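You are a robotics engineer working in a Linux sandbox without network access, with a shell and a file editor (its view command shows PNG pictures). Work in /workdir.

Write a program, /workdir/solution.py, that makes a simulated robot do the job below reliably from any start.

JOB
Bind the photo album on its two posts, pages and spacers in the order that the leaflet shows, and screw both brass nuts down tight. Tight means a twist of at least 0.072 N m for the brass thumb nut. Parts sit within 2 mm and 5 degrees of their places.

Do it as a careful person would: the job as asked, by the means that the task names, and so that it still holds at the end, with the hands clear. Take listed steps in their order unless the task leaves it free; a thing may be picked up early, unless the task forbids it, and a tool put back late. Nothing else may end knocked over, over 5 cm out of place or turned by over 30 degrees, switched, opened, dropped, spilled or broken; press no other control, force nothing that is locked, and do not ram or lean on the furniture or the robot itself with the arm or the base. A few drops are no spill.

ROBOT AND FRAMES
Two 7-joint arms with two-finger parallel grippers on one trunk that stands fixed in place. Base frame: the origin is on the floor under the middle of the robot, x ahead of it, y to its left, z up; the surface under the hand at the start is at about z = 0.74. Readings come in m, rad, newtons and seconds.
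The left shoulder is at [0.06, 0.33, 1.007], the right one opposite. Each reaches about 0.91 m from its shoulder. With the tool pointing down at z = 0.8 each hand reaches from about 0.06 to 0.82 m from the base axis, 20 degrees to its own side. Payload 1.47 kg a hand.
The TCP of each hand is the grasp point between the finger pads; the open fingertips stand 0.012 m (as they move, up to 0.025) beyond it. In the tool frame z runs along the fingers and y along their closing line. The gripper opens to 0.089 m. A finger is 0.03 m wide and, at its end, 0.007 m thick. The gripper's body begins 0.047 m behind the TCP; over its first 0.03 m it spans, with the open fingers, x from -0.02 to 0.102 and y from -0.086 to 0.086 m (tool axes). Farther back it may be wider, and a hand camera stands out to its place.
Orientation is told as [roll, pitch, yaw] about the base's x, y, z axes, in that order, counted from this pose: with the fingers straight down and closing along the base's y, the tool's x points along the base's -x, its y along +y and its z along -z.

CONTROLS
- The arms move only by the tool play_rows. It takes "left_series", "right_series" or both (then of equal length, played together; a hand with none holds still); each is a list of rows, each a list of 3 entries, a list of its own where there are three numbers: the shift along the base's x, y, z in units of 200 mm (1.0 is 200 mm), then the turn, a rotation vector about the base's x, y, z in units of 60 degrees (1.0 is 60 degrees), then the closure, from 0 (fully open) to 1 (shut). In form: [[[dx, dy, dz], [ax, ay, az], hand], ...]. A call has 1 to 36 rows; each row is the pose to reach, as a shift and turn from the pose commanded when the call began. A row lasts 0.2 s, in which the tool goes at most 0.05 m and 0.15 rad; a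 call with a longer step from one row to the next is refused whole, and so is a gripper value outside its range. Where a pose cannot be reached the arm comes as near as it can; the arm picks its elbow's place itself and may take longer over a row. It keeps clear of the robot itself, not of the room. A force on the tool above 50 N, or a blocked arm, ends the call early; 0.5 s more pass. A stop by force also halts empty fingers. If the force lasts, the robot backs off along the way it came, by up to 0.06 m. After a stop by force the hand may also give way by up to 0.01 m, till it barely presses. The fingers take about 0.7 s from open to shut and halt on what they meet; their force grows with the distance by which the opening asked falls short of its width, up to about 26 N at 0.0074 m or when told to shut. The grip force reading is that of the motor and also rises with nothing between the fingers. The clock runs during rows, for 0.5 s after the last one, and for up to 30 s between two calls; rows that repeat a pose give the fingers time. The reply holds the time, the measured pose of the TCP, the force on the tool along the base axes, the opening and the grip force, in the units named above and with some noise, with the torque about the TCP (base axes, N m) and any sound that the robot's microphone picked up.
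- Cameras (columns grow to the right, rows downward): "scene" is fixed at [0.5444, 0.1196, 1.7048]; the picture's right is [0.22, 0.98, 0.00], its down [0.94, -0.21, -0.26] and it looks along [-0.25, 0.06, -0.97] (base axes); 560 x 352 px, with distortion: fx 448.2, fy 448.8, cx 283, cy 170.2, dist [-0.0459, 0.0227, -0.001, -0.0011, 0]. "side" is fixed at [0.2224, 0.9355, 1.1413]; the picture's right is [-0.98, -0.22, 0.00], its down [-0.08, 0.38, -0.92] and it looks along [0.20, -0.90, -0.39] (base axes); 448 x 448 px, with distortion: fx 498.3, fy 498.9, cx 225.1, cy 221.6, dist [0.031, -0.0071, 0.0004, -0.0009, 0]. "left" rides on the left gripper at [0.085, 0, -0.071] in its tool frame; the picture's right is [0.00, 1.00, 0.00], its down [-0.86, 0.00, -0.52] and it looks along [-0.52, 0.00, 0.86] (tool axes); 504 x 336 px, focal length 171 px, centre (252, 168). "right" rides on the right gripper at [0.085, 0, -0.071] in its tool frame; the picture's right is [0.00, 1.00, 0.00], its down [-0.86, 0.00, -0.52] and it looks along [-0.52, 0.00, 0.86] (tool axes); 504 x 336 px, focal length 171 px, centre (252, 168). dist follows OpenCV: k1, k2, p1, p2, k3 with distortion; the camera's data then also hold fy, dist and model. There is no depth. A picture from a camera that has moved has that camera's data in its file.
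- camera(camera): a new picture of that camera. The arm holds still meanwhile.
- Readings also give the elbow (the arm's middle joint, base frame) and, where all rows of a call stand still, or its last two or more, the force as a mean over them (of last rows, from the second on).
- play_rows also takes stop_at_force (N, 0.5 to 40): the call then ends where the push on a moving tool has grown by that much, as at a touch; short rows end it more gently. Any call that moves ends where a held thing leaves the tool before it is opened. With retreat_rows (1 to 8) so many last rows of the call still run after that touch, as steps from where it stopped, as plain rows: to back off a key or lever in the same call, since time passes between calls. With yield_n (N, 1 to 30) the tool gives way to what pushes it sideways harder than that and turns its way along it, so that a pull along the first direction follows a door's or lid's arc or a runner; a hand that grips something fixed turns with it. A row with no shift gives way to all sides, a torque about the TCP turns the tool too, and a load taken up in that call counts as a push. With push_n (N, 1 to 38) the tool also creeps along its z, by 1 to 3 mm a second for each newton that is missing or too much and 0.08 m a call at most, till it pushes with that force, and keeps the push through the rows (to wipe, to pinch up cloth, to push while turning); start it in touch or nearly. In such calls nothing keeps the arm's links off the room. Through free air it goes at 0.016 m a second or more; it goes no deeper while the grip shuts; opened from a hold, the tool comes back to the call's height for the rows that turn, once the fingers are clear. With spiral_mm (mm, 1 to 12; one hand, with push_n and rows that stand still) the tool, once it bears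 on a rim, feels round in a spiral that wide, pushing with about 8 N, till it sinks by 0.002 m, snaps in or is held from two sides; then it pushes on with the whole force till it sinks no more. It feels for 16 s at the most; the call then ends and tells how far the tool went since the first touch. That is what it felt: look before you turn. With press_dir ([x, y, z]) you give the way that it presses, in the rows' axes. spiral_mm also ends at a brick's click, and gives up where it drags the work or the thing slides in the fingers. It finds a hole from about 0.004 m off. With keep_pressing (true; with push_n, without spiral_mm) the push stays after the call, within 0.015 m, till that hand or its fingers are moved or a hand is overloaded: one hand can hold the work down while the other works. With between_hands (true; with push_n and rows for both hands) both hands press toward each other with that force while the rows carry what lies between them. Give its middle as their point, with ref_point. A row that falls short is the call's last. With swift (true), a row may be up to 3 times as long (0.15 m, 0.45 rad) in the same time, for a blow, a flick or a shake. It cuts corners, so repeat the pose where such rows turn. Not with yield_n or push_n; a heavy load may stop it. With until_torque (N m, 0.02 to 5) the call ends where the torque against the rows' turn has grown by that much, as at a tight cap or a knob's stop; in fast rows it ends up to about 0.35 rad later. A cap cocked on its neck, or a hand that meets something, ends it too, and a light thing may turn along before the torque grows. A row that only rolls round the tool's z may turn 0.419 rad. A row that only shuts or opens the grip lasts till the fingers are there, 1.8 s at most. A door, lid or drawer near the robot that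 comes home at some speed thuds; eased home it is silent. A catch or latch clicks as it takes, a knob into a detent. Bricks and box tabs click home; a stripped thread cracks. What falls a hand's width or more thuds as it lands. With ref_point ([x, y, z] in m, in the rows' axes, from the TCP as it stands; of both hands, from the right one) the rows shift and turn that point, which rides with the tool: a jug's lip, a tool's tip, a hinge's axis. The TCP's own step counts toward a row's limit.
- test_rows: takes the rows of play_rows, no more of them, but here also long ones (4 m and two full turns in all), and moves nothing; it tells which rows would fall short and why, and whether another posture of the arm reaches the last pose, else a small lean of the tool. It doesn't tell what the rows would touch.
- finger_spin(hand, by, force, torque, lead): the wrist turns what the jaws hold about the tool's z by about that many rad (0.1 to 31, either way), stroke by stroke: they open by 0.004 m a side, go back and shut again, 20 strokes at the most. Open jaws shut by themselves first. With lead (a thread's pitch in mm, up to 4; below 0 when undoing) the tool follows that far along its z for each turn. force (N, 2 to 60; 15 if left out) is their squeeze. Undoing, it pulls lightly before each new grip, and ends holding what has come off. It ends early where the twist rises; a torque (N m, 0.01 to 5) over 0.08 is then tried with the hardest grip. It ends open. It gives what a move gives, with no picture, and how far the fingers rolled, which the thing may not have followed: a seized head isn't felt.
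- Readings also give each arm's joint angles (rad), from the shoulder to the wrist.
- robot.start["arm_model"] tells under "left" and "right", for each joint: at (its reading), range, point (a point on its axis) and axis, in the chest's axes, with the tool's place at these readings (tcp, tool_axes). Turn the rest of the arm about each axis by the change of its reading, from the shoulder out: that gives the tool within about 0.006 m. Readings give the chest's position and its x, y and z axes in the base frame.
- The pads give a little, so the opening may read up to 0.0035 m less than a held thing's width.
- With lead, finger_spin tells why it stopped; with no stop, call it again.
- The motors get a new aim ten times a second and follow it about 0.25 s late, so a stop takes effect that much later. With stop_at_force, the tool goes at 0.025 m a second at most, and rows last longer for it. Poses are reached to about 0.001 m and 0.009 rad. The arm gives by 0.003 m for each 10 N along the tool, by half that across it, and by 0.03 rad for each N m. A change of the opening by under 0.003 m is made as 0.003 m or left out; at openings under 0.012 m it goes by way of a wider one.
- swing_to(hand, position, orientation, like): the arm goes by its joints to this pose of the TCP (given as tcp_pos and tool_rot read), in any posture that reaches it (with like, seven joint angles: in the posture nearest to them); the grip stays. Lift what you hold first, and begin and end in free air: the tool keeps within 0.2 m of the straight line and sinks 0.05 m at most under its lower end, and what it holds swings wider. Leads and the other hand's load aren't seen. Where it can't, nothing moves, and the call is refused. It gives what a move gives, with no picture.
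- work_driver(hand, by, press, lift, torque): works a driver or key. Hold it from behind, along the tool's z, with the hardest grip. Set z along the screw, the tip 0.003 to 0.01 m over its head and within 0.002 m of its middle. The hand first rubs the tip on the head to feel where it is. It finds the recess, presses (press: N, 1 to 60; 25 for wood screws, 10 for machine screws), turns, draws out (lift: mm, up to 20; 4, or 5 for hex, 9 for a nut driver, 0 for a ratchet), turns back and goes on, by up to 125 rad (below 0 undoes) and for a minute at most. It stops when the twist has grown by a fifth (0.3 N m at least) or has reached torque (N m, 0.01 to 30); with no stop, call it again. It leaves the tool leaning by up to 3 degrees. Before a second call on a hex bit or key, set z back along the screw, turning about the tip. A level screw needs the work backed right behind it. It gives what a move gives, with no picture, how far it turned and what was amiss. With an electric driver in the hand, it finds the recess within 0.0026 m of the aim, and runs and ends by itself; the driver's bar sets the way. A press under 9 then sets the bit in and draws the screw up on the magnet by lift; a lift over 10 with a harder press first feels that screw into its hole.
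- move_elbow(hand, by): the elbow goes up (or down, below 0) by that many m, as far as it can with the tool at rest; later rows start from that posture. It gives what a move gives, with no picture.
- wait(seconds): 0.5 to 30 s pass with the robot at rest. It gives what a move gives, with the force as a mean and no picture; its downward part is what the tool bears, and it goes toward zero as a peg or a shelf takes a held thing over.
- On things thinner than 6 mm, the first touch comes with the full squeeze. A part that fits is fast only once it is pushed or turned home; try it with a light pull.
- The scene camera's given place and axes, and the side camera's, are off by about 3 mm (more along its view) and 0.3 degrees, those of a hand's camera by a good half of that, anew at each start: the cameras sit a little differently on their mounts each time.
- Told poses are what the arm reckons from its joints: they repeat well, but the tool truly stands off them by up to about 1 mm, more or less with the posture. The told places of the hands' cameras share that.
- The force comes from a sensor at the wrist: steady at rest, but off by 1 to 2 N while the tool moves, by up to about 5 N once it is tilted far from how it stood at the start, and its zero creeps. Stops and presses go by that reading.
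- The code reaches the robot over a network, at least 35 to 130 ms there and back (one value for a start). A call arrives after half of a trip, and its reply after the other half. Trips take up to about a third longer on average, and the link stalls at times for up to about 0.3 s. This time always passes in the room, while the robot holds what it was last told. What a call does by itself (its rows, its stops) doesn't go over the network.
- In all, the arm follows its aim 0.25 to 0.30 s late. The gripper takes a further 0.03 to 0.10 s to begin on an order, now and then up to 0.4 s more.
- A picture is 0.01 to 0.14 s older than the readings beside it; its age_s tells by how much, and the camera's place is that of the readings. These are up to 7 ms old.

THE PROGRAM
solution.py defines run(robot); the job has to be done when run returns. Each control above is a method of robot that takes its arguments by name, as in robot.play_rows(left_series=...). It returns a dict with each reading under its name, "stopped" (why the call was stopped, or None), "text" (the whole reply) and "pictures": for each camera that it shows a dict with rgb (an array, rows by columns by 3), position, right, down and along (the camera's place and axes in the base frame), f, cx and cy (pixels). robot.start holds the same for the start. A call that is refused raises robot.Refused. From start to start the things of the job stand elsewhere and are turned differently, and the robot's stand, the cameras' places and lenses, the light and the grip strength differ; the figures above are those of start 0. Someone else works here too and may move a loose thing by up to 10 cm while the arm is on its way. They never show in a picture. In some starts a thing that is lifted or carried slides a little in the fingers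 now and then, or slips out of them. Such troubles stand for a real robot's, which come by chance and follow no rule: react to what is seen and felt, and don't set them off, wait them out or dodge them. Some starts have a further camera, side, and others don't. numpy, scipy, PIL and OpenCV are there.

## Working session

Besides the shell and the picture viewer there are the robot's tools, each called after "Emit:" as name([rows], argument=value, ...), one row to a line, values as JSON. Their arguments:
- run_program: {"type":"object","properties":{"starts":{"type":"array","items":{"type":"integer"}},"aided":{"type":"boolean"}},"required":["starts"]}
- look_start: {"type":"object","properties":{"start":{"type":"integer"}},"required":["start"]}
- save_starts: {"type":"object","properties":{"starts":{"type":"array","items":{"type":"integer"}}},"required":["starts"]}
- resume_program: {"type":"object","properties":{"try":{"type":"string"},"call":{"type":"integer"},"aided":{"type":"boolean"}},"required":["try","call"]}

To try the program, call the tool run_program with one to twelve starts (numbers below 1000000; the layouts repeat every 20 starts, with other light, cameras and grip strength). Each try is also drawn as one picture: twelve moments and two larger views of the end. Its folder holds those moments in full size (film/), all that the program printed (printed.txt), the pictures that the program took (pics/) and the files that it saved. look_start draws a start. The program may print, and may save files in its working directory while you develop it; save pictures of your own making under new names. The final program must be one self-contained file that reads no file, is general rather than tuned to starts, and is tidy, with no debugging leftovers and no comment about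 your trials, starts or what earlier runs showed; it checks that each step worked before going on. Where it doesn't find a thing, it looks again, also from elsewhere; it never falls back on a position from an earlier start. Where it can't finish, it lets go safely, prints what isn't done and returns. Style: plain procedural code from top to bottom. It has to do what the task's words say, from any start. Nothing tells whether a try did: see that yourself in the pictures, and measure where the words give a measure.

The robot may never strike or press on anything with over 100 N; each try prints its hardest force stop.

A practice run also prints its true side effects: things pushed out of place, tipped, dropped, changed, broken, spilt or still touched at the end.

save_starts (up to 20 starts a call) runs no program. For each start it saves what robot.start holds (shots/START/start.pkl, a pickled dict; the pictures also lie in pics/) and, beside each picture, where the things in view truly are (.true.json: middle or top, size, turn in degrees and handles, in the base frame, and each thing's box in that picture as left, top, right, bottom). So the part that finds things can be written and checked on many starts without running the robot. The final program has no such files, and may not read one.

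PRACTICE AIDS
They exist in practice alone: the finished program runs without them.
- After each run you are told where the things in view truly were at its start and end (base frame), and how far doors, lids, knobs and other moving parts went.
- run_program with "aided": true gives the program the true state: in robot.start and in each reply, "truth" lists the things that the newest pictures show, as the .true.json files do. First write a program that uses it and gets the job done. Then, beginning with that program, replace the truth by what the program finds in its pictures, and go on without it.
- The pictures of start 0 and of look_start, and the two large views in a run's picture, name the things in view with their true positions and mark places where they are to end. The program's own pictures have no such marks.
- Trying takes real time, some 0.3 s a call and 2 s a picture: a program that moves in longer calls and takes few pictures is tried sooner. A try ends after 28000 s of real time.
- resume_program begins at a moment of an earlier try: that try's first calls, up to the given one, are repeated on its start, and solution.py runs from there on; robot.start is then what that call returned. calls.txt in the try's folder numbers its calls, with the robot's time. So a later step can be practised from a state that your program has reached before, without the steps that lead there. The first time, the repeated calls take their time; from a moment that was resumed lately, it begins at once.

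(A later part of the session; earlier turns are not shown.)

```bash
cd /workdir && sed -n 1060,1610p solution.py
```

```text
    try:
        travel(hand, over(pose @ grip, 0))
        grasp(hand, straddle(hand, over(pose @ grip, 0), width), width, floor=True, spare=6)
        carry(hand, over(clear @ grip, 0, TABLE + 0.045), CARRY)
        state["lost"][part] = clear
    except Failed as trouble:
        print("The %s: %s." % (part, trouble))
    put_down(hand)


def locate_clear(part, misses):
    """Find a part, given the poses at which it could not be taken. One that seems stuck is first laid elsewhere."""
    hand, pose = locate(part)
    if len(misses) > 1 or any(apart(pose[:3, 3], miss[:3, 3]) < 0.012 for miss in misses):
        for count in range(5):
            before = pose
            lay_clear(hand, part, pose, count)
            hand, pose = locate(part)
            if apart(pose[:3, 3], before[:3, 3]) > 0.012:
                break
    return hand, pose


def sight_posts(pic):
    album, share = fit_album([pic], state["album"])
    if share < 0.5:
        raise Failed("the album is not where it was")
    state["album"] = album


def thread_on(hand, part, hold, taken):
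    """Carry a held part to the album, lower its holes over the posts and let it go.

    A hole can catch on a post's tip, or on the shoulder below its thread; it is then tried a little to the side.
    """
    plate = PLATE[kind_of(part)]
    seat, height, centre, stalls = stack_height(state["stack"]), POST_TOP, np.zeros(2), 0

    def holding_at(x, y, z):
        return state["album"] @ frame(np.array([x, y, z + plate["under"]]) * MM) @ np.linalg.inv(hold)

    def view_from(view):
        carry(hand, view, view[2, 3])
        pic = look(hand)
        if part != "spacer" and droop(taken, pic, hold) > 0.12:
            raise Failed("it has slid in the fingers")
        return pic

    high = holding_at(-40, 0, CARRY_CLEAR)
    view_from(at_height(state["aim"][hand], high[2, 3]))
    view_from(high)
    for count, probe in enumerate(np.array(PROBES * 2)):
        on_tips = height > POST_TOP - 4
        if on_tips and count % 3 == 0:
            pic = view_from(holding_at(-40, 0, POST_TOP + 9))
            hold, _ = fit_held(pic, part, hold, 0.5 + min(count, 6) / 3)
            sight_posts(hide(pic, pic["tool"] @ hold, plate["x"], plate["half"], (-plate["under"], plate["thick"])))
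        centre = probe if on_tips else centre
        aim = centre if on_tips else 0.7 * centre + 0.6 * probe
        move(hand, holding_at(*aim, POST_TOP + 4 if on_tips else height + 2.5), step=12)
        lower(hand, holding_at(0, 0, seat + 3)[2, 3], 1.3)
        height = (measured(hand)[2, 3] - holding_at(0, 0, 0)[2, 3]) / MM
        stalls += height < POST_SHOULDER - 3
        if stalls and (height < seat + 6.5 or stalls > 3):
            let_go(hand)
            return
        rise(hand, holding_at(0, 0, height + (5 if height > POST_TOP - 4 else 2.5))[2, 3], step=3)
    raise Failed("the holes did not go over the posts")


def colour_share(pics, pose, part):
    """How much of a part's colour the pictures show between the holes of a pose."""
    points = place_of(pose, [[(x, y, 3) for x in range(-7, 8, 2)] for y in range(-10, 11, 2)])
    return np.mean([sample(likeness(pic, colour_of(part)), project(pic, points)).mean() for pic in pics])


def find_on_posts(hand, part):
    """A part's pose on the posts, down on the stack or caught above it; None if it is not there."""
    pics = look_along(hand, state["album"])
    _, seat = top_of(state["stack"] + [part])
    tail = PLATE[kind_of(part)]["x"][0]
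    lifts = np.array([POST_SHOULDER, POST_TOP]) - stack_height(state["stack"])
    starts = [seat @ frame([x * MM, 0, 0]) for x in (0, -14, -20, -26)]
    starts += [seat @ frame(lift * MM * UP, rotation([roll, lift / tail * (part != "spacer"), 0]))
               for lift in lifts for roll in (0, 0.12, -0.12)]
    fits = [fit(pics, start, lambda eye: plate_edges(part, eye), (1.5, 1.5, 3, 3, 2, 3), (5, 3, 2), colour_of(part))
            for start in starts]
    pose, share = max(fits, key=lambda result: result[1] + 0.1 * (result is fits[0]))
    shown = colour_share(pics, pose, part) > max(colour_share(pics, pose, top_of(state["stack"])[0]), 0.2)
    return pose if shown and share > 0.35 and apart(pose[:3, 3], seat[:3, 3]) < 8 * MM else None


def is_seated(part, pose):
    """Whether a part at a pose lies down on the stack, with the posts through its holes."""
    offset = np.linalg.inv(top_of(state["stack"] + [part])[1]) @ pose
    return (np.linalg.norm(offset[:2, 3]) < 3.5 * MM and abs(yaw_of(offset)) < 0.08
            and offset[2, 3] < 0.55 * (POST_SHOULDER - stack_height(state["stack"])) * MM)


def return_part(hand, part, taken):
    """After a failed step, put a part that is still held back where it was taken, or note where it fell.

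    It is carried high, as its tail may hang down.
    """
    if is_holding(hand):
        away = apart(state["aim"][hand][:3, 3], taken[:3, 3]) > 0.01
        attempt(carry, hand, at_height(taken, taken[2, 3] + 0.008), SWING if away else TRAVEL)
    at = measured(hand)
    state["lost"][part] = flat([*place_of(at, (-PLATE[kind_of(part)]["grip"], 0, 0))[:2], BOARD], yaw_of(at) + PI)
    put_down(hand)


def add_part(part):
    """Thread a part on the posts. One that stays caught on them is taken again from there."""
    pose, misses, homes = None, [], {}
    for _ in range(8):
        if pose is None:
            hand, pose = locate_clear(part, misses)
        misses = misses[-1:] + [pose]
        try:
            hold, pic = pick_part(hand, part, pose)
            misses = []
            homes.setdefault(hand, state["aim"][hand])
            state["taken"].append(pose)
            thread_on(hand, part, hold, pic)
        except Failed as trouble:
            print("The %s: %s." % (part, trouble))
            return_part(hand, part, state["aim"][hand] if misses else homes[hand])
        pose = attempt(find_on_posts, hand, part)
        if pose is None or not is_seated(part, pose):
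            refind_album(hand)
            pose = find_on_posts(hand, part)
        if pose is not None and is_seated(part, pose):
            state["lost"].pop(part, None)
            state["stack"].append(part)
            return
        if misses and part != "spacer":
            pose = None
    raise Failed("it could not be threaded on the posts")


# ---------------------------------------------------------------- looking for the nuts

def nut_spots(pic, least, centre=(0.48, 0.1), half=(0.3, 0.56)):
    """Places, each with its score, where a picture shows a lone patch of brass of a loose nut's size."""
    patches = [("brass", -5, 5, -5, 5, 1.0)] + [patch for near, far in ((-24, -17), (17, 24)) for patch in (
        ("brass", near, far, -17, 17, -0.5), ("brass", -17, 17, near, far, -0.5))]
    points = grid(centre, half, BOARD + 2 * MM, 1.5 * MM)
    for side, post in state["posts"].items():
        radius, top = (POST_RADIUS, POST_TOP) if post == "bare" else (NUT_RADIUS + 1.5, 50)
        pic = hide(pic, state["album"] @ frame([0, side * POST_Y * MM, 0]), (-radius, radius), radius, (28, top))
    score, _ = match(pic, patches, points, [0])
    score = cv2.GaussianBlur(score, (0, 0), 1.5)
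    found = []
    while len(found) < 8 and score.max() > least:
        best = np.unravel_index(score.argmax(), score.shape)
        found.append((float(score[best]), points[best]))
        score[np.linalg.norm(points - points[best], axis=2) < 0.014] = 0
    return found


def is_lying(nut):
    return abs(nut[2, 2]) < 0.7


def lying_nut(position, heading):
    """The pose of a nut on its side, with its closed end towards a heading."""
    return frame(position, rotation(heading * UP) @ rotation([0, PI / 2, 0]))


def nut_view(position, yaw):
    """The tool's pose from which its camera looks down at a nut aslant, with the pads' line across the view."""
    view = tool([*position[:2], max(position[2] - 0.007, BOARD) + 0.06], yaw) @ frame([-0.005, 0, 0])
    view[0, 3] -= max(ahead(place_of(view, GRIPPER)).max() - 0.24, 0)
    return view


def hole_depth(pic, nut):
    """How dark the middle of a nut's -z end is against its rim: over 0.3 for a hole, near 0 for a closed end."""
    rings = [arc((0, 0, -NUT_HEIGHT / 2), radius, np.arange(16) * PI / 8)[:, :3] for radius in (1.2, 4.6)]
    middle, rim = sample(pic["hsv"][..., 2], project(pic, place_of(nut, rings)))
    return 1 - middle.mean() / max(np.percentile(rim, 35), 0.01)


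def fit_nut(pics, spot):
    """The best standing and the best lying pose, either way round, of a nut near a spot in the first picture.

    Only those with which the pictures agree are returned, the better one first.
    """
    eye, fits = pics[0]["position"], {False: [], True: []}
    x, y = np.subtract(BOARD_HALF, 12)
    on_board = any(covers(board, (-x, x), y, spot) for board in state["boards"])
    for floor in (TABLE, BOARD, RIBS, TABLE + stack_height(state["stack"]) * MM)[on_board:]:
        centre = eye + (spot - eye) * (floor + NUT_MIDDLE * MM - eye[2]) / (spot[2] - eye[2])
        for start in [frame(centre), turned_over(frame(centre))] + [lying_nut(centre, k * PI / 3) for k in range(6)]:
            spread = (0, 3, 3, 20, 0, 0) if is_lying(start) else (3, 3, 0, 0, 0, 0)
            pose, _ = fit(pics, start, nut_edges, spread, (5, 3), "brass")
            pose, share = fit(pics, pose, lambda eye: nut_edges(eye, True), spread, (2.5, 2, 1.5))
            fits[is_lying(start)].append((share - 0.03 * is_lying(start), pose))
    best = sorted((max(group, key=lambda result: result[0]) for group in fits.values()), key=lambda result: -result[0])
    return [pose for share, pose in best if share > max(0.45, best[0][0] - 0.15)]


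def open_end_down(hand, nut, pics):
    """A nut's pose with -z at the end that has the hole; None if a lying one shows a hole at neither end."""
    if not is_lying(nut):
        upright = frame(nut[:3, 3])
        return turned_over(upright) if max(hole_depth(pic, turned_over(upright)) for pic in pics) > 0.2 else upright
    ends = []
    for pose in (nut, turned_over(nut)):
        views = [nut_view(nut[:3, 3], np.arctan2(pose[1, 2], pose[0, 2]) + aside) for aside in (0, 0.3, -0.3)]
        move(hand, next(view for view in views if abs(wrist_angle(hand, view)) < 2.9))
        ends.append((hole_depth(look(hand), pose), pose))
    depth, pose = max(ends, key=lambda end: end[0])
    return pose if depth > 0.12 else None


def examine_nut(hand, spot):
    """Look from several sides at a loose nut near a spot. Returns its pose and the pictures, or None."""
    for _ in range(4):
        travel(hand, nut_view(spot, PI))
        pics = [look(hand)]
        hits = nut_spots(pics[0], 0.3, spot, (0.13, 0.13))
        if not hits:
            return None
        rough, spot = spot, max(hits, key=lambda hit: hit[0] - 3 * apart(hit[1], spot))[1]
        if apart(spot, rough) > 0.015:
            continue
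        for yaw in (PI - 1.3, PI + 1.3):
            move(hand, nut_view(spot, yaw))
            pics.append(look(hand))
        for pose in fit_nut(pics, spot):
            nut = open_end_down(hand, pose, pics)
            if nut is not None:
                return nut, pics
    return None


def loose_nuts(least):
    """The places at which the survey's pictures show loose nuts with at least a given score, the likeliest first."""
    hits = [hit for pic in state["survey"] for hit in nut_spots(pic, 0.7 * least) if ahead(hit[1]) < 0.185]
    return [spot for score, spot in merged(hits, 0.016) if score > least][:4]


def locate_nut():
    """Find a loose nut exactly. Returns the hand that is over it, its pose and the close pictures of it."""
    for shift in (None, *SURVEYS):
        if shift is not None:
            survey(shift)
            state["nuts"] = loose_nuts(0.2 if any(shift) else 0.5)
        while state["nuts"]:
            spot = state["nuts"].pop(0)
            hand = "right" if 0.2 < reach("right", spot) < 0.69 else "left"
            found = attempt(examine_nut, hand, spot)
            if found:
                nut, pics = found
                state["nuts"] = [nut[:3, 3]] + [other for other in state["nuts"] if apart(other, nut[:3, 3]) > 0.015]
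                return hand, nut, pics
    raise Failed("no loose nut was found")


# ---------------------------------------------------------------- picking up the nuts

def clutter(pics, goal, floor):
    """The share of the fingertips' footprint at a tool pose in which something rises above the floor."""
    tips = [[(x, side * y, 0) for x in range(-16, 17, 2)] for y in range(10, 23, 3) for side in (1, -1)]
    points = place_of(at_height(goal, floor + 8 * MM), tips)
    blocked = np.min([sample(pic["hsv"][..., 1], project(pic, points)) for pic in pics], 0) > 0.33
    if floor < BOARD - 4 * MM:
        for board in state["boards"]:
            blocked |= covers(board, (-BOARD_HALF[0], BOARD_HALF[0]), BOARD_HALF[1], points)
    xs, half = ((-120, 20), 37) if floor < RIBS + 4 * MM else ((-5, 5), POST_Y + 5)
    return blocked.mean() + 3 * covers(state["album"], xs, half, points).mean()


def nut_grips(nut):
    """Ways to take a nut: its cost, the tool's yaw, the nut's place along the tool's x (mm) and its width (mm).

    A nut that is to be tipped is held at the fingers' edge, which then goes down first; a lying one with its
    hole to that side. The costlier ways only serve to get it out of a tight place.
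    """
    yaws = PI + np.arange(-12, 12) * PI / 12
    if is_lying(nut):
        yaw = np.arctan2(nut[1, 2], nut[0, 2]) + PI
        return ([(0, yaw + aside, -9, 14.5) for aside in (0, 0.12, -0.12)]
                + [(0.05, yaw + turn * PI / 2, x, NUT_HEIGHT) for turn in (1, -1) for x in (0, 8, -8)]
                + [(0.05, yaw + turn, x, 14.5) for turn in (0, PI) for x in (0, 8, -8)])
    best = 0 if nut[2, 2] > 0 else -8
    return [(0.05 * (x != best) + 0.004 * abs(yaw - PI), yaw, x, 14.5) for yaw in yaws for x in (0, 8, -8)]


def pick_nut(hand, nut, pics):
    """Take a nut where the fingers have room. Returns its pose in the tool's frame."""
    floor = nut[2, 3] - NUT_MIDDLE * MM
    ways = []
    for cost, yaw, x, width in nut_grips(nut):
        goal = tool([*nut[:2, 3], floor + (finger_length(width) + 2.5) * MM], yaw) @ frame([-x * MM, 0, 0])
        cost += 5 * max(ahead(place_of(goal, GRIPPER)).max() - 0.21, 0)
        ways.append((cost + clutter(pics, goal, floor) + 9 * (abs(wrist_angle(hand, goal)) > 2.95), goal, width))
    _, goal, width = min(ways, key=lambda way: way[0])
    grasp(hand, goal, width, 9, spare=8)
    state["nuts"].pop(0)
    return np.linalg.inv(measured(hand)) @ nut


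def set_nut_down(hand, tilt):
    """Put the held nut on a free part of the cover's board, with the tool leaning by tilt so that it tips over."""
    spots = [place_of(state["boards"][1], (-85, y, 0)) for y in (20, -20, 60, -60)]
    goals = [tool([*spot[:2], BOARD + 0.028], NUT_TIP_YAW if tilt else PI, tilt) for spot in spots]
    goal = max(goals, key=lambda goal: min(margin(hand, goal), 0.2)
               + 10 * min([apart(goal[:3, 3], other) for other in state["nuts"]] + [0.07]))
    upright = tool(goal[:3, 3] + 0.02 * UP, yaw_of(goal))
    carry(hand, upright, TRAVEL - 0.01)
    move(hand, at_height(goal, upright[2, 3]))
    if not lower(hand, goal[2, 3] - 0.008, 1.5, 2):
        raise Failed("the nut did not touch the board")
    move(hand, at_height(goal, measured(hand)[2, 3] + 1.5 * MM))
    set_gap(hand, opening(hand) + 4)
    set_gap(hand, 32)
    state["nuts"].insert(0, place_of(measured(hand), (-8 * bool(tilt), 0, 19)))
    withdraw(hand)


def withdraw(hand):
    """Take an empty hand up, and set it upright."""
    rise(hand, step=10)
    swing(hand, tool([*state["aim"][hand][:2, 3], SWING], PI))


def release_nut(hand):
    """After a failed step, put a nut that is still held on the board, or note where it fell."""
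    if is_holding(hand):
        try:
            set_nut_down(hand, 0)
            return
        except Failed as trouble:
            print("A nut: %s." % trouble)
    state["nuts"].insert(0, np.array([*measured(hand)[:2, 3], BOARD]))
    put_down(hand)
    attempt(withdraw, hand)


def fetch_nut():
    """Take a loose nut into the right hand, upright and well centred. Returns its pose in the tool's frame."""
    for _ in range(12):
        hand, nut, pics = locate_nut()
        try:
            hold = pick_nut(hand, nut, pics)
            x, _, z = hold[:3, 3] / MM
            if hand == "right" and hold[2, 2] < -0.9 and abs(x) < 3 and z < finger_length(14.5) - 1:
                return hold
            can_tip = hand == "right" and x < -5 and (hold[2, 2] > 0.9 or hold[0, 2] > 0.9)
            set_nut_down(hand, NUT_TIP * can_tip)
        except Failed as trouble:
            print("A nut: %s." % trouble)
            release_nut(hand)
    raise Failed("a nut could not be taken upright")


# ---------------------------------------------------------------- screwing

def fit_held_nut(pic, hold):
    """An upright nut's pose in the tool's frame, where only its place along the pads is in doubt."""
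    whole = dict(pic, free=np.ones_like(pic["free"]))
    pose, share = fit([whole], pic["tool"] @ hold, nut_edges, (3, 0, 0, 0, 0, 0), (6, 4, 2.5), "brass")
    seen = np.linalg.inv(pic["tool"]) @ pose
    return seen if abs(seen[0, 3] - hold[0, 3]) > 1.3 * MM else hold


def put_on_post(hold, side):
    """Carry the held nut to a post and lower it till its thread rests on the post's.

    It is first touched down on the cover, which tells how far it stands out of the fingers.
    """
    def holding_at(x, y, z):
        axes = over(state["album"], 0)[:3, :3]
        return frame(place_of(state["album"], (x, y, z + NUT_HEIGHT / 2)) - axes @ hold[:3, 3], axes)

    cover = stack_height(ORDER)
    hold = turned_over(frame([hold[0, 3], 0, hold[2, 3]]))
    for count, (x, y) in enumerate(PROBES):
        if count % 6 == 0:
            view = holding_at(-32, 0, POST_TOP + 9)
            carry("right", holding_at(-32, 0, cover + 8), view[2, 3])
            if not lower("right", holding_at(0, 0, cover - 5)[2, 3], 1.2):
                raise Failed("the album is not where it was")
            hold[2, 3] += measured("right")[2, 3] - holding_at(0, 0, cover)[2, 3]
        if count % 3 == 0:
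            view = holding_at(-32, 0, POST_TOP + 9)
            carry("right", view, view[2, 3])
            pic = look("right")
            hold = fit_held_nut(pic, hold)
            sight_posts(pic)
            state["album"], _ = fit([pic], state["album"], lambda eye: post_edges(eye, cover + 1, side),
                                    (0.3, 1.5, 0, 0, 0, 0), (2.5, 1.5, 1.5))
        above = holding_at(x, side * POST_Y + y, POST_TOP + 4)
        move("right", above, step=12)
        lower("right", above[2, 3] - 0.011, 1.2)
        depth = (above[2, 3] - measured("right")[2, 3]) / MM - 4
        if 2 < depth < 5.5:
            return
        rise("right", above[2, 3], step=3)
    raise Failed("the nut did not go over the post")


def spin(by, torque, force, z):
    """Turn the nut between the right fingers, then bring the open hand upright, to height z and to mid-wrist.

    Returns how far the fingers rolled, and whether the twist was reached.
    """
    reply = command("finger_spin", hand="right", by=by, force=force, lead=THREAD_PITCH, torque=torque)
    state["aim"]["right"], state["gap"]["right"] = measured("right"), 24
    if opening("right") < 2 * NUT_RADIUS - 4:
        raise Failed("the fingers lost the nut")
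    position = np.array([*measured("right")[:2, 3], z])
    move("right", tool(position, bearing("right", position) - PI))
    return abs(reply.get("fingers rolled", 0)), "torque asked" in (reply["stopped"] or "")


def screwing_height(lift):
    """The tool's height at which the fingertips hold a nut that is lift mm above the cover, just clear of its foot."""
    return TABLE + (stack_height(ORDER) + lift + 2.5 + finger_length(14.5)) * MM


def run_down(lift):
    """Turn the held nut, lift mm above the cover, till it should be home. Tells whether that was felt."""
    for _ in range(10):
        next_lift = max(lift - 5 / (2 * PI) * THREAD_PITCH, 0)
        rolled, home = spin(5, 0.085, 15 if next_lift > 1 else 60, screwing_height(next_lift))
        lift -= rolled / (2 * PI) * THREAD_PITCH
        if home:
            break
    let_go("right")
    return home


def nut_lift(side):
    """How far (mm) the nut on a post stands above the cover; None if there is none on it."""
    state["posts"][side] = "unknown"
    refind_album("right")
    pics, seat = look_along("right", state["album"]), state["album"] @ frame(nut_seat(side) * MM)
    nut, share = max((fit(pics, seat @ frame(lift * MM * UP), lambda eye: nut_edges(eye, True), (1.5, 1.5, 2, 0, 0, 0),
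                          (4, 2.5, 1.5)) for lift in (0, 3, 6, 9)), key=lambda result: result[1])
    rim = place_of(nut, [arc(NUT_HEIGHT / 2 * UP, 5, np.arange(16) * PI / 8)[:, :3]])
    teal = np.mean([sample(likeness(pic, "teal"), project(pic, rim)).mean() for pic in pics])
    if share > 0.55 and teal < 0.1 and apart(nut[:3, 3], seat[:3, 3]) < 3 * MM:
        return (nut[2, 3] - seat[2, 3]) / MM
    state["posts"][side] = "bare"
    return None


def take_anew(side, lift):
    """Take the nut on a post squarely between the right fingers."""
    goal = over(state["album"] @ frame(nut_seat(side) * MM), 0, screwing_height(lift))
    travel("right", at_height(goal, TRAVEL))
    grasp("right", goal, 14.5, 9)


def add_nut(side):
    """Screw a nut down on a post. One that is left part way is taken again from there."""
    lift = None
    for _ in range(8):
        if lift is None and not is_in_place():
            place_album()
        hold = fetch_nut() if lift is None else None
        try:
            if lift is None:
                put_on_post(hold, side)
            else:
                take_anew(side, lift)
            home = run_down(lift or THREAD_LENGTH)
        except Failed as trouble:
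            print("A nut: %s." % trouble)
            home = False
            attempt(release_nut if lift is None else let_go, "right")
        lift = nut_lift(side)
        if lift is not None and lift < (4 if home else 2):
            state["posts"][side] = "capped"
            return
    raise Failed("it could not be screwed on")


def tighten(side):
    """Take a nut anew and twist it with the hardest grip till the wrist feels well over the twist asked.

    The first twists tried may be more than the pads can pass on; they then slip with the nut as tight as they get it.
    """
    for _ in range(4):
        refind_album("right")
        try:
            take_anew(side, 0)
            tight = any(spin(1.2, twist, 60, screwing_height(0))[1] for twist in TWISTS)
        except Failed as trouble:
            print("A nut: %s." % trouble)
            tight = False
        attempt(let_go, "right")
        if tight:
            return
    raise Failed("it did not come tight")


# ---------------------------------------------------------------- the job

def start_up(robot):
    start = robot.start
    state.clear()
    state.update(robot=robot, now=start, model=start["arm_model"], gap={hand: FULL_GAP for hand in HANDS},
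                 mount={}, balance={}, stack=[], posts={1: "bare", -1: "bare"}, lost={}, taken=[], nuts=[])
    state["aim"] = {hand: measured(hand) for hand in HANDS}
    for hand in HANDS:
        calibrate(hand, prepare(hand, start))


def set_out():
    state["boards"] = find_boards()
    state["place"] = binding_place()
    place_album()


def clear_hands():
    for hand in HANDS:
        try:
            if is_holding(hand) or state["aim"][hand][2, 3] < TRAVEL - 0.02:
                put_down(hand)
            park(hand)
        except Failed as trouble:
            print("The %s hand could not be taken clear: %s." % (hand, trouble))


def run(robot):
    start_up(robot)
    steps = [("lay out the album's back", set_out, ())]
    steps += [("thread on the " + part + " page" * (part in PAGES), add_part, (part,)) for part in ORDER]
    steps += [("screw on the %s nut" % name, add_nut, (side,)) for name, side in (("first", 1), ("second", -1))]
    steps += [("tighten the %s nut" % name, tighten, (side,)) for name, side in (("first", 1), ("second", -1))]
    try:
        while steps:
            steps[0][1](*steps[0][2])
            steps.pop(0)
        print("The album is bound and both nuts are tight.")
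    except Failed as trouble:
        print("Could not %s: %s." % (steps[0][0], trouble))
        print("Not done: " + "; ".join(step[0] for step in steps) + ".")
    clear_hands()
```

Emit:
run_program(starts=[75,76,77,78,79,80,81,82,83,84,85,86])

```text
start 75: the program ran to its end; ended at 864 s after 385 calls; force stops 0; side effects: none; picture: runs/045_start75/film.png
truly, at the start (base frame, m): album back middle [0.367, 0.122, 0.76], turned 105.0 degrees; lake page middle [0.503, 0.28, 0.759], turned -90.0 degrees; spacer strip middle [0.53, -0.025, 0.757], turned -90.0 degrees; poppies page middle [0.367, 0.39, 0.759], turned -90.0 degrees; spacer strip middle [0.475, -0.025, 0.757], turned -90.0 degrees; sunset page middle [0.503, 0.39, 0.759], turned -90.0 degrees; spacer strip middle [0.42, -0.025, 0.757], turned -90.0 degrees; daisies page middle [0.367, 0.28, 0.759], turned -90.0 degrees; album cover middle [0.485, -0.14, 0.756], turned -90.0 degrees; brass thumb nut middle [0.461, -0.192, 0.754], turned 126.0 degrees; brass thumb nut middle [0.326, -0.029, 0.754], turned -95.0 degrees; album cover board middle [0.44, -0.085, 0.748], turned -90.0 degrees; cardboard base middle [0.457, -0.292, 0.745], turned 96.0 degrees; album page board middle [0.44, 0.335, 0.748], turned -90.0 degrees; photo album leaflet middle [0.778, 0.158, 0.873], turned -89.0 degrees
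truly, at the end (base frame, m): album back middle [0.36, 0.153, 0.76], turned -114.0 degrees; lake page middle [0.355, 0.155, 0.749], turned -113.0 degrees; spacer strip middle [0.403, 0.134, 0.75], turned -113.0 degrees; poppies page middle [0.355, 0.155, 0.754], turned -113.0 degrees; spacer strip middle [0.403, 0.134, 0.755], turned -114.0 degrees; sunset page middle [0.355, 0.155, 0.76], turned -113.0 degrees; spacer strip middle [0.403, 0.134, 0.761], turned -114.0 degrees; daisies page middle [0.355, 0.155, 0.765], turned -114.0 degrees; album cover middle [0.36, 0.153, 0.768], turned -114.0 degrees; brass thumb nut middle [0.395, 0.118, 0.778], turned 72.0 degrees; brass thumb nut middle [0.41, 0.15, 0.778], turned -150.0 degrees; cardboard base middle [0.457, -0.292, 0.745], turned 96.0 degrees; album page board middle [0.44, 0.335, 0.748], turned -90.0 degrees; album cover board middle [0.44, -0.085, 0.748], turned -90.0 degrees
The album is bound and both nuts are tight.

start 76: the program ran to its end; ended at 970 s after 445 calls; force stops 0; side effects: none; picture: runs/045_start76/film.png
truly, at the start (base frame, m): album back middle [0.475, 0.123, 0.76], turned -98.0 degrees; lake page middle [0.553, 0.28, 0.759], turned -90.0 degrees; spacer strip middle [0.58, -0.025, 0.757], turned -90.0 degrees; poppies page middle [0.417, 0.39, 0.759], turned -90.0 degrees; spacer strip middle [0.525, -0.025, 0.757], turned -90.0 degrees; sunset page middle [0.553, 0.39, 0.759], turned -90.0 degrees; spacer strip middle [0.47, -0.025, 0.757], turned -90.0 degrees; daisies page middle [0.417, 0.28, 0.759], turned -90.0 degrees; album cover middle [0.535, -0.14, 0.756], turned -90.0 degrees; brass thumb nut middle [0.327, -0.137, 0.746], turned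 146.0 degrees; brass thumb nut middle [0.405, -0.168, 0.754], turned 60.0 degrees; album page board middle [0.49, 0.335, 0.748], turned -90.0 degrees; album cover board middle [0.49, -0.085, 0.748], turned -90.0 degrees; cardboard base middle [0.515, -0.296, 0.745], turned 83.0 degrees; photo album leaflet middle [0.776, 0.051, 0.873], turned -86.0 degrees
truly, at the end (base frame, m): album back middle [0.405, 0.149, 0.76], turned -121.0 degrees; lake page middle [0.401, 0.151, 0.749], turned -121.0 degrees; spacer strip middle [0.446, 0.125, 0.755], turned -121.0 degrees; poppies page middle [0.401, 0.152, 0.754], turned -121.0 degrees; spacer strip middle [0.445, 0.125, 0.75], turned -121.0 degrees; sunset page middle [0.401, 0.152, 0.76], turned -121.0 degrees; spacer strip middle [0.445, 0.125, 0.761], turned -121.0 degrees; daisies page middle [0.401, 0.153, 0.765], turned -121.0 degrees; album cover middle [0.405, 0.15, 0.768], turned -121.0 degrees; brass thumb nut middle [0.436, 0.11, 0.778], turned -172.0 degrees; brass thumb nut middle [0.455, 0.141, 0.778], turned 8.0 degrees; cardboard base middle [0.515, -0.296, 0.745], turned 83.0 degrees; album page board middle [0.49, 0.336, 0.748], turned -90.0 degrees; album cover board middle [0.49, -0.085, 0.748], turned -90.0 degrees
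The album is bound and both nuts are tight.

start 77: the program ran to its end; ended at 1169 s after 606 calls; force stops 0; side effects: none; picture: runs/045_start77/film.png
truly, at the start (base frame, m): album back middle [0.341, 0.025, 0.76], turned 18.0 degrees; lake page middle [0.453, 0.18, 0.759], turned -90.0 degrees; spacer strip middle [0.48, -0.125, 0.757], turned -90.0 degrees; poppies page middle [0.317, 0.29, 0.759], turned -90.0 degrees; spacer strip middle [0.425, -0.125, 0.757], turned -90.0 degrees; sunset page middle [0.453, 0.29, 0.759], turned -90.0 degrees; spacer strip middle [0.37, -0.125, 0.757], turned -90.0 degrees; daisies page middle [0.317, 0.18, 0.759], turned -90.0 degrees; album cover middle [0.435, -0.24, 0.756], turned -90.0 degrees; brass thumb nut middle [0.426, -0.175, 0.754], turned -164.0 degrees; brass thumb nut middle [0.42, -0.32, 0.746], turned 138.0 degrees; cardboard base middle [0.439, -0.394, 0.745], turned 90.0 degrees; photo album leaflet middle [0.716, -0.039, 0.873], turned -90.0 degrees; album page board middle [0.39, 0.235, 0.748], turned -90.0 degrees; album cover board middle [0.39, -0.185, 0.748], turned -90.0 degrees
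truly, at the end (base frame, m): album back middle [0.31, 0.057, 0.76], turned -109.0 degrees; lake page middle [0.306, 0.059, 0.749], turned -109.0 degrees; spacer strip middle [0.355, 0.042, 0.75], turned -109.0 degrees; poppies page middle [0.306, 0.059, 0.754], turned -109.0 degrees; spacer strip middle [0.355, 0.042, 0.761], turned -109.0 degrees; sunset page middle [0.306, 0.059, 0.76], turned -109.0 degrees; spacer strip middle [0.355, 0.042, 0.755], turned -109.0 degrees; daisies page middle [0.306, 0.059, 0.765], turned -109.0 degrees; album cover middle [0.311, 0.058, 0.768], turned -109.0 degrees; brass thumb nut middle [0.349, 0.025, 0.778], turned 152.0 degrees; brass thumb nut middle [0.361, 0.059, 0.778], turned -178.0 degrees; cardboard base middle [0.439, -0.394, 0.745], turned 90.0 degrees; album cover board middle [0.39, -0.185, 0.748], turned -90.0 degrees; album page board middle [0.39, 0.235, 0.748], turned -90.0 degrees; photo album leaflet middle [0.716, -0.039, 0.873], turned -90.0 degrees
The blue: stopped in row 5 (left hand): the held thing left the tool; the commanded pose is now the measured one.
The green: the holes did not go over the posts.
The album is bound and both nuts are tight.

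start 78: the program ran to its end; ended at 904 s after 412 calls; force stops 0; side effects: none; picture: runs/045_start78/film.png
truly, at the start (base frame, m): album back middle [0.418, 0.17, 0.76], turned 56.0 degrees; lake page middle [0.553, 0.33, 0.759], turned -90.0 degrees; spacer strip middle [0.591, 0.018, 0.757], turned -92.0 degrees; poppies page middle [0.417, 0.44, 0.759], turned -90.0 degrees; spacer strip middle [0.536, 0.019, 0.757], turned -92.0 degrees; sunset page middle [0.553, 0.44, 0.759], turned -90.0 degrees; spacer strip middle [0.481, 0.021, 0.757], turned -92.0 degrees; daisies page middle [0.417, 0.33, 0.759], turned -90.0 degrees; album cover middle [0.542, -0.096, 0.756], turned -92.0 degrees; brass thumb nut middle [0.438, 0.043, 0.754], turned -11.0 degrees; brass thumb nut middle [0.364, 0.086, 0.754], turned 27.0 degrees; album cover board middle [0.499, -0.04, 0.748], turned -92.0 degrees; cardboard base middle [0.478, -0.246, 0.745], turned 88.0 degrees; album page board middle [0.49, 0.385, 0.748], turned -90.0 degrees
truly, at the end (base frame, m): album back middle [0.417, 0.203, 0.76], turned -115.0 degrees; lake page middle [0.412, 0.204, 0.749], turned -115.0 degrees; spacer strip middle [0.459, 0.183, 0.75], turned -115.0 degrees; poppies page middle [0.412, 0.204, 0.754], turned -115.0 degrees; spacer strip middle [0.459, 0.184, 0.761], turned -114.0 degrees; sunset page middle [0.412, 0.204, 0.76], turned -114.0 degrees; spacer strip middle [0.459, 0.183, 0.755], turned -115.0 degrees; daisies page middle [0.413, 0.206, 0.765], turned -116.0 degrees; album cover middle [0.417, 0.203, 0.768], turned -115.0 degrees; brass thumb nut middle [0.467, 0.2, 0.778], turned -66.0 degrees; brass thumb nut middle [0.452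, 0.167, 0.778], turned -26.0 degrees; cardboard base middle [0.478, -0.246, 0.745], turned 88.0 degrees; album page board middle [0.49, 0.385, 0.748], turned -90.0 degrees; album cover board middle [0.499, -0.04, 0.748], turned -92.0 degrees
The album is bound and both nuts are tight.

start 79: the program ran to its end; ended at 982 s after 473 calls; force stops 0; side effects: none; picture: runs/045_start79/film.png
truly, at the start (base frame, m): album back middle [0.438, 0.122, 0.76], turned -19.0 degrees; lake page middle [0.453, 0.28, 0.759], turned -90.0 degrees; spacer strip middle [0.48, -0.025, 0.757], turned -90.0 degrees; poppies page middle [0.317, 0.39, 0.759], turned -90.0 degrees; spacer strip middle [0.425, -0.025, 0.757], turned -90.0 degrees; sunset page middle [0.453, 0.39, 0.759], turned -90.0 degrees; spacer strip middle [0.37, -0.025, 0.757], turned -90.0 degrees; daisies page middle [0.317, 0.28, 0.759], turned -90.0 degrees; album cover middle [0.435, -0.14, 0.756], turned -90.0 degrees; brass thumb nut middle [0.349, -0.151, 0.754], turned 134.0 degrees; brass thumb nut middle [0.292, -0.232, 0.746], turned 34.0 degrees; photo album leaflet middle [0.672, 0.159, 0.873], turned -87.0 degrees; album cover board middle [0.39, -0.085, 0.748], turned -90.0 degrees; cardboard base middle [0.373, -0.298, 0.745], turned 91.0 degrees; album page board middle [0.39, 0.335, 0.748], turned -90.0 degrees
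truly, at the end (base frame, m): album back middle [0.303, 0.155, 0.76], turned -111.0 degrees; lake page middle [0.298, 0.157, 0.749], turned -111.0 degrees; spacer strip middle [0.347, 0.138, 0.761], turned -111.0 degrees; poppies page middle [0.298, 0.157, 0.754], turned -111.0 degrees; spacer strip middle [0.346, 0.138, 0.755], turned -111.0 degrees; sunset page middle [0.298, 0.157, 0.76], turned -111.0 degrees; spacer strip middle [0.347, 0.138, 0.75], turned -111.0 degrees; daisies page middle [0.299, 0.157, 0.765], turned -111.0 degrees; album cover middle [0.304, 0.156, 0.768], turned -111.0 degrees; brass thumb nut middle [0.354, 0.155, 0.778], turned 78.0 degrees; brass thumb nut middle [0.34, 0.121, 0.778], turned 121.0 degrees; cardboard base middle [0.373, -0.298, 0.745], turned 91.0 degrees; album page board middle [0.39, 0.336, 0.748], turned -90.0 degrees; album cover board middle [0.39, -0.085, 0.748], turned -90.0 degrees; photo album leaflet middle [0.672, 0.159, 0.873], turned -87.0 degrees
The album is bound and both nuts are tight.

start 80: the program ran to its end; ended at 922 s after 417 calls; force stops 0; side effects: none; picture: runs/045_start80/film.png
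truly, at the start (base frame, m): album back middle [0.398, 0.178, 0.76], turned 65.0 degrees; lake page middle [0.453, 0.33, 0.759], turned -90.0 degrees; spacer strip middle [0.48, 0.025, 0.757], turned -90.0 degrees; poppies page middle [0.317, 0.44, 0.759], turned -90.0 degrees; spacer strip middle [0.425, 0.025, 0.757], turned -90.0 degrees; sunset page middle [0.453, 0.44, 0.759], turned -90.0 degrees; spacer strip middle [0.37, 0.025, 0.757], turned -90.0 degrees; daisies page middle [0.317, 0.33, 0.759], turned -90.0 degrees; album cover middle [0.435, -0.09, 0.756], turned -90.0 degrees; brass thumb nut middle [0.304, -0.053, 0.754], turned -146.0 degrees; brass thumb nut middle [0.484, 0.099, 0.746], turned -150.0 degrees; photo album leaflet middle [0.675, 0.189, 0.873], turned -97.0 degrees; album page board middle [0.39, 0.385, 0.748], turned -90.0 degrees; album cover board middle [0.39, -0.035, 0.748], turned -90.0 degrees; cardboard base middle [0.411, -0.249, 0.745], turned 81.0 degrees
truly, at the end (base frame, m): album back middle [0.311, 0.204, 0.76], turned -117.0 degrees; lake page middle [0.306, 0.206, 0.749], turned -117.0 degrees; spacer strip middle [0.353, 0.183, 0.755], turned -117.0 degrees; poppies page middle [0.306, 0.206, 0.754], turned -117.0 degrees; spacer strip middle [0.353, 0.183, 0.75], turned -117.0 degrees; sunset page middle [0.307, 0.207, 0.76], turned -117.0 degrees; spacer strip middle [0.353, 0.183, 0.761], turned -117.0 degrees; daisies page middle [0.307, 0.207, 0.765], turned -117.0 degrees; album cover middle [0.311, 0.205, 0.768], turned -117.0 degrees; brass thumb nut middle [0.361, 0.199, 0.778], turned 153.0 degrees; brass thumb nut middle [0.345, 0.167, 0.778], turned -115.0 degrees; cardboard base middle [0.411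, -0.249, 0.745], turned 81.0 degrees; album page board middle [0.39, 0.385, 0.748], turned -90.0 degrees; album cover board middle [0.39, -0.035, 0.748], turned -90.0 degrees; photo album leaflet middle [0.675, 0.189, 0.873], turned -97.0 degrees
The album is bound and both nuts are tight.

start 81: the program ran to its end; ended at 903 s after 396 calls; force stops 0; side effects: none; picture: runs/045_start81/film.png
truly, at the start (base frame, m): album back middle [0.465, 0.07, 0.76], turned 167.0 degrees; lake page middle [0.503, 0.23, 0.759], turned -90.0 degrees; spacer strip middle [0.536, -0.077, 0.757], turned -90.0 degrees; poppies page middle [0.367, 0.34, 0.759], turned -90.0 degrees; spacer strip middle [0.481, -0.077, 0.757], turned -90.0 degrees; sunset page middle [0.503, 0.34, 0.759], turned -90.0 degrees; spacer strip middle [0.426, -0.077, 0.757], turned -90.0 degrees; daisies page middle [0.367, 0.23, 0.759], turned -90.0 degrees; album cover middle [0.491, -0.192, 0.756], turned -90.0 degrees; brass thumb nut middle [0.337, -0.158, 0.754], turned 176.0 degrees; brass thumb nut middle [0.372, -0.239, 0.754], turned 34.0 degrees; cardboard base middle [0.426, -0.344, 0.745], turned 91.0 degrees; album page board middle [0.44, 0.285, 0.748], turned -90.0 degrees; album cover board middle [0.446, -0.137, 0.748], turned -90.0 degrees; photo album leaflet middle [0.744, 0.009, 0.873], turned -99.0 degrees
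truly, at the end (base frame, m): album back middle [0.362, 0.102, 0.76], turned -116.0 degrees; lake page middle [0.358, 0.104, 0.749], turned -115.0 degrees; spacer strip middle [0.405, 0.082, 0.761], turned -115.0 degrees; poppies page middle [0.357, 0.104, 0.754], turned -115.0 degrees; spacer strip middle [0.405, 0.082, 0.75], turned -115.0 degrees; sunset page middle [0.358, 0.105, 0.76], turned -115.0 degrees; spacer strip middle [0.405, 0.082, 0.755], turned -115.0 degrees; daisies page middle [0.357, 0.104, 0.765], turned -115.0 degrees; album cover middle [0.362, 0.102, 0.768], turned -115.0 degrees; brass thumb nut middle [0.412, 0.098, 0.778], turned 118.0 degrees; brass thumb nut middle [0.397, 0.066, 0.778], turned -22.0 degrees; cardboard base middle [0.426, -0.344, 0.745], turned 91.0 degrees; album cover board middle [0.446, -0.137, 0.748], turned -90.0 degrees; album page board middle [0.44, 0.285, 0.748], turned -90.0 degrees
The album is bound and both nuts are tight.

start 82: the program ran to its end; ended at 979 s after 458 calls; force stops 0; side effects: none; picture: runs/045_start82/film.png
truly, at the start (base frame, m): album back middle [0.516, 0.128, 0.76], turned 28.0 degrees; lake page middle [0.553, 0.28, 0.759], turned -90.0 degrees; spacer strip middle [0.58, -0.025, 0.757], turned -90.0 degrees; poppies page middle [0.417, 0.39, 0.759], turned -90.0 degrees; spacer strip middle [0.525, -0.025, 0.757], turned -90.0 degrees; sunset page middle [0.553, 0.39, 0.759], turned -90.0 degrees; spacer strip middle [0.47, -0.025, 0.757], turned -90.0 degrees; daisies page middle [0.417, 0.28, 0.759], turned -90.0 degrees; album cover middle [0.535, -0.14, 0.756], turned -90.0 degrees; brass thumb nut middle [0.621, 0.036, 0.754],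 turned -89.0 degrees; brass thumb nut middle [0.328, -0.087, 0.746], turned 35.0 degrees; cardboard base middle [0.457, -0.292, 0.745], turned 95.0 degrees; album page board middle [0.49, 0.335, 0.748], turned -90.0 degrees; album cover board middle [0.49, -0.085, 0.748], turned -90.0 degrees; photo album leaflet middle [0.817, 0.067, 0.873], turned -106.0 degrees
truly, at the end (base frame, m): album back middle [0.405, 0.154, 0.76], turned -113.0 degrees; lake page middle [0.4, 0.156, 0.749], turned -113.0 degrees; spacer strip middle [0.448, 0.136, 0.75], turned -113.0 degrees; poppies page middle [0.4, 0.156, 0.754], turned -113.0 degrees; spacer strip middle [0.448, 0.136, 0.761], turned -112.0 degrees; sunset page middle [0.4, 0.156, 0.76], turned -112.0 degrees; spacer strip middle [0.448, 0.136, 0.755], turned -112.0 degrees; daisies page middle [0.4, 0.156, 0.765], turned -112.0 degrees; album cover middle [0.405, 0.155, 0.768], turned -113.0 degrees; brass thumb nut middle [0.455, 0.153, 0.778], turned -5.0 degrees; brass thumb nut middle [0.441, 0.119, 0.778], turned -40.0 degrees; cardboard base middle [0.457, -0.292, 0.745], turned 95.0 degrees; album page board middle [0.49, 0.336, 0.748], turned -90.0 degrees; album cover board middle [0.49, -0.085, 0.748], turned -90.0 degrees
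The album is bound and both nuts are tight.

start 83: the program ran to its end; ended at 922 s after 402 calls; force stops 0; side effects: none; picture: runs/045_start83/film.png
truly, at the start (base frame, m): album back middle [0.415, 0.168, 0.76], turned -61.0 degrees; lake page middle [0.453, 0.33, 0.759], turned -90.0 degrees; spacer strip middle [0.494, 0.027, 0.757], turned -88.0 degrees; poppies page middle [0.317, 0.44, 0.759], turned -90.0 degrees; spacer strip middle [0.439, 0.025, 0.757], turned -88.0 degrees; sunset page middle [0.453, 0.44, 0.759], turned -90.0 degrees; spacer strip middle [0.384, 0.023, 0.757], turned -88.0 degrees; daisies page middle [0.317, 0.33, 0.759], turned -90.0 degrees; album cover middle [0.454, -0.089, 0.756], turned -88.0 degrees; brass thumb nut middle [0.299, -0.132, 0.754], turned -87.0 degrees; brass thumb nut middle [0.345, -0.123, 0.754], turned 176.0 degrees; album cover board middle [0.407, -0.036, 0.748], turned -88.0 degrees; cardboard base middle [0.39, -0.24, 0.745], turned 90.0 degrees; album page board middle [0.39, 0.385, 0.748], turned -90.0 degrees; photo album leaflet middle [0.713, 0.217, 0.873], turned -87.0 degrees
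truly, at the end (base frame, m): album back middle [0.311, 0.206, 0.76], turned -111.0 degrees; lake page middle [0.306, 0.208, 0.749], turned -111.0 degrees; spacer strip middle [0.354, 0.189, 0.755], turned -111.0 degrees; poppies page middle [0.306, 0.208, 0.754], turned -111.0 degrees; spacer strip middle [0.354, 0.189, 0.75], turned -111.0 degrees; sunset page middle [0.306, 0.208, 0.76], turned -111.0 degrees; spacer strip middle [0.354, 0.189, 0.761], turned -111.0 degrees; daisies page middle [0.306, 0.209, 0.765], turned -111.0 degrees; album cover middle [0.311, 0.207, 0.768], turned -111.0 degrees; brass thumb nut middle [0.361, 0.206, 0.778], turned -138.0 degrees; brass thumb nut middle [0.348, 0.172, 0.778], turned 126.0 degrees; cardboard base middle [0.39, -0.24, 0.745], turned 90.0 degrees; album page board middle [0.39, 0.385, 0.748], turned -90.0 degrees; album cover board middle [0.407, -0.036, 0.748], turned -88.0 degrees; photo album leaflet middle [0.713, 0.217, 0.873], turned -87.0 degrees
The album is bound and both nuts are tight.

start 84: the program ran to its end; ended at 958 s after 423 calls; force stops 0; side effects: none; picture: runs/045_start84/film.png
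truly, at the start (base frame, m): album back middle [0.567, 0.129, 0.76], turned -54.0 degrees; lake page middle [0.603, 0.28, 0.759], turned -90.0 degrees; spacer strip middle [0.644, -0.026, 0.757], turned -91.0 degrees; poppies page middle [0.467, 0.39, 0.759], turned -90.0 degrees; spacer strip middle [0.589, -0.026, 0.757], turned -91.0 degrees; sunset page middle [0.603, 0.39, 0.759], turned -90.0 degrees; spacer strip middle [0.534, -0.025, 0.757], turned -91.0 degrees; daisies page middle [0.467, 0.28, 0.759], turned -90.0 degrees; album cover middle [0.598, -0.141, 0.756], turned -91.0 degrees; brass thumb nut middle [0.403, -0.121, 0.747], turned -81.0 degrees; brass thumb nut middle [0.475, -0.07, 0.754], turned -179.0 degrees; album cover board middle [0.554, -0.086, 0.748], turned -91.0 degrees; cardboard base middle [0.55, -0.3, 0.745], turned 95.0 degrees; album page board middle [0.54, 0.335, 0.748], turned -90.0 degrees
truly, at the end (base frame, m): album back middle [0.45, 0.156, 0.76], turned -111.0 degrees; lake page middle [0.445, 0.157, 0.749], turned -111.0 degrees; spacer strip middle [0.493, 0.139, 0.761], turned -111.0 degrees; poppies page middle [0.444, 0.157, 0.754], turned -111.0 degrees; spacer strip middle [0.493, 0.139, 0.755], turned -111.0 degrees; sunset page middle [0.445, 0.158, 0.76], turned -111.0 degrees; spacer strip middle [0.493, 0.139, 0.75], turned -111.0 degrees; daisies page middle [0.445, 0.158, 0.765], turned -111.0 degrees; album cover middle [0.45, 0.156, 0.768], turned -112.0 degrees; brass thumb nut middle [0.5, 0.155, 0.778], turned 47.0 degrees; brass thumb nut middle [0.487, 0.122, 0.778], turned 131.0 degrees; cardboard base middle [0.55, -0.3, 0.745], turned 95.0 degrees; album page board middle [0.54, 0.335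, 0.748], turned -90.0 degrees; album cover board middle [0.554, -0.086, 0.748], turned -91.0 degrees
The album is bound and both nuts are tight.

start 85: the program ran to its end; ended at 997 s after 487 calls; force stops 0; side effects: none; picture: runs/045_start85/film.png
truly, at the start (base frame, m): album back middle [0.45, 0.171, 0.76], turned 42.0 degrees; lake page middle [0.503, 0.33, 0.759], turned -90.0 degrees; spacer strip middle [0.535, 0.023, 0.757], turned -89.0 degrees; poppies page middle [0.367, 0.44, 0.759], turned -90.0 degrees; spacer strip middle [0.48, 0.022, 0.757], turned -89.0 degrees; sunset page middle [0.503, 0.44, 0.759], turned -90.0 degrees; spacer strip middle [0.425, 0.021, 0.757], turned -89.0 degrees; daisies page middle [0.367, 0.33, 0.759], turned -90.0 degrees; album cover middle [0.491, -0.093, 0.756], turned -89.0 degrees; brass thumb nut middle [0.314, 0.024, 0.754], turned -80.0 degrees; brass thumb nut middle [0.361, -0.16, 0.754], turned -138.0 degrees; album cover board middle [0.446, -0.039, 0.748], turned -89.0 degrees; cardboard base middle [0.488, -0.25, 0.745], turned 89.0 degrees; album page board middle [0.44, 0.385, 0.748], turned -90.0 degrees; photo album leaflet middle [0.757, 0.08, 0.873], turned -105.0 degrees
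truly, at the end (base frame, m): album back middle [0.365, 0.208, 0.76], turned -112.0 degrees; lake page middle [0.36, 0.21, 0.749], turned -112.0 degrees; spacer strip middle [0.409, 0.191, 0.755], turned -112.0 degrees; poppies page middle [0.36, 0.21, 0.754], turned -111.0 degrees; spacer strip middle [0.408, 0.191, 0.761], turned -112.0 degrees; sunset page middle [0.36, 0.211, 0.76], turned -112.0 degrees; spacer strip middle [0.408, 0.191, 0.75], turned -112.0 degrees; daisies page middle [0.36, 0.211, 0.765], turned -112.0 degrees; album cover middle [0.365, 0.209, 0.768], turned -112.0 degrees; brass thumb nut middle [0.402, 0.174, 0.778], turned -128.0 degrees; brass thumb nut middle [0.415, 0.208, 0.778], turned 168.0 degrees; cardboard base middle [0.488, -0.25, 0.745], turned 89.0 degrees; album page board middle [0.44, 0.385, 0.748], turned -90.0 degrees; album cover board middle [0.446, -0.039, 0.748], turned -89.0 degrees
The album is bound and both nuts are tight.

start 86: the program ran to its end; ended at 923 s after 414 calls; force stops 0; side effects: none; picture: runs/045_start86/film.png
truly, at the start (base frame, m): album back middle [0.382, 0.179, 0.76], turned -123.0 degrees; lake page middle [0.453, 0.33, 0.759], turned -90.0 degrees; spacer strip middle [0.48, 0.025, 0.757], turned -90.0 degrees; poppies page middle [0.317, 0.44, 0.759], turned -90.0 degrees; spacer strip middle [0.425, 0.025, 0.757], turned -90.0 degrees; sunset page middle [0.453, 0.44, 0.759], turned -90.0 degrees; spacer strip middle [0.37, 0.025, 0.757], turned -90.0 degrees; daisies page middle [0.317, 0.33, 0.759], turned -90.0 degrees; album cover middle [0.435, -0.09, 0.756], turned -90.0 degrees; brass thumb nut middle [0.339, 0.012, 0.754], turned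 92.0 degrees; brass thumb nut middle [0.308, -0.039, 0.754], turned -5.0 degrees; album page board middle [0.39, 0.385, 0.748], turned -90.0 degrees; album cover board middle [0.39, -0.035, 0.748], turned -90.0 degrees; cardboard base middle [0.451, -0.241, 0.745], turned 87.0 degrees; photo album leaflet middle [0.712, 0.139, 0.873], turned -81.0 degrees
truly, at the end (base frame, m): album back middle [0.301, 0.204, 0.76], turned -112.0 degrees; lake page middle [0.296, 0.205, 0.749], turned -112.0 degrees; spacer strip middle [0.344, 0.187, 0.75], turned -112.0 degrees; poppies page middle [0.295, 0.206, 0.754], turned -112.0 degrees; spacer strip middle [0.344, 0.187, 0.755], turned -112.0 degrees; sunset page middle [0.296, 0.207, 0.76], turned -112.0 degrees; spacer strip middle [0.344, 0.186, 0.761], turned -112.0 degrees; daisies page middle [0.296, 0.207, 0.765], turned -113.0 degrees; album cover middle [0.301, 0.204, 0.768], turned -112.0 degrees; brass thumb nut middle [0.337, 0.17, 0.778], turned 36.0 degrees; brass thumb nut middle [0.351, 0.203, 0.778], turned -59.0 degrees; cardboard base middle [0.451, -0.241, 0.745], turned 87.0 degrees; album page board middle [0.39, 0.385, 0.748], turned -90.0 degrees; album cover board middle [0.39, -0.035, 0.748], turned -90.0 degrees
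The album is bound and both nuts are tight.
```

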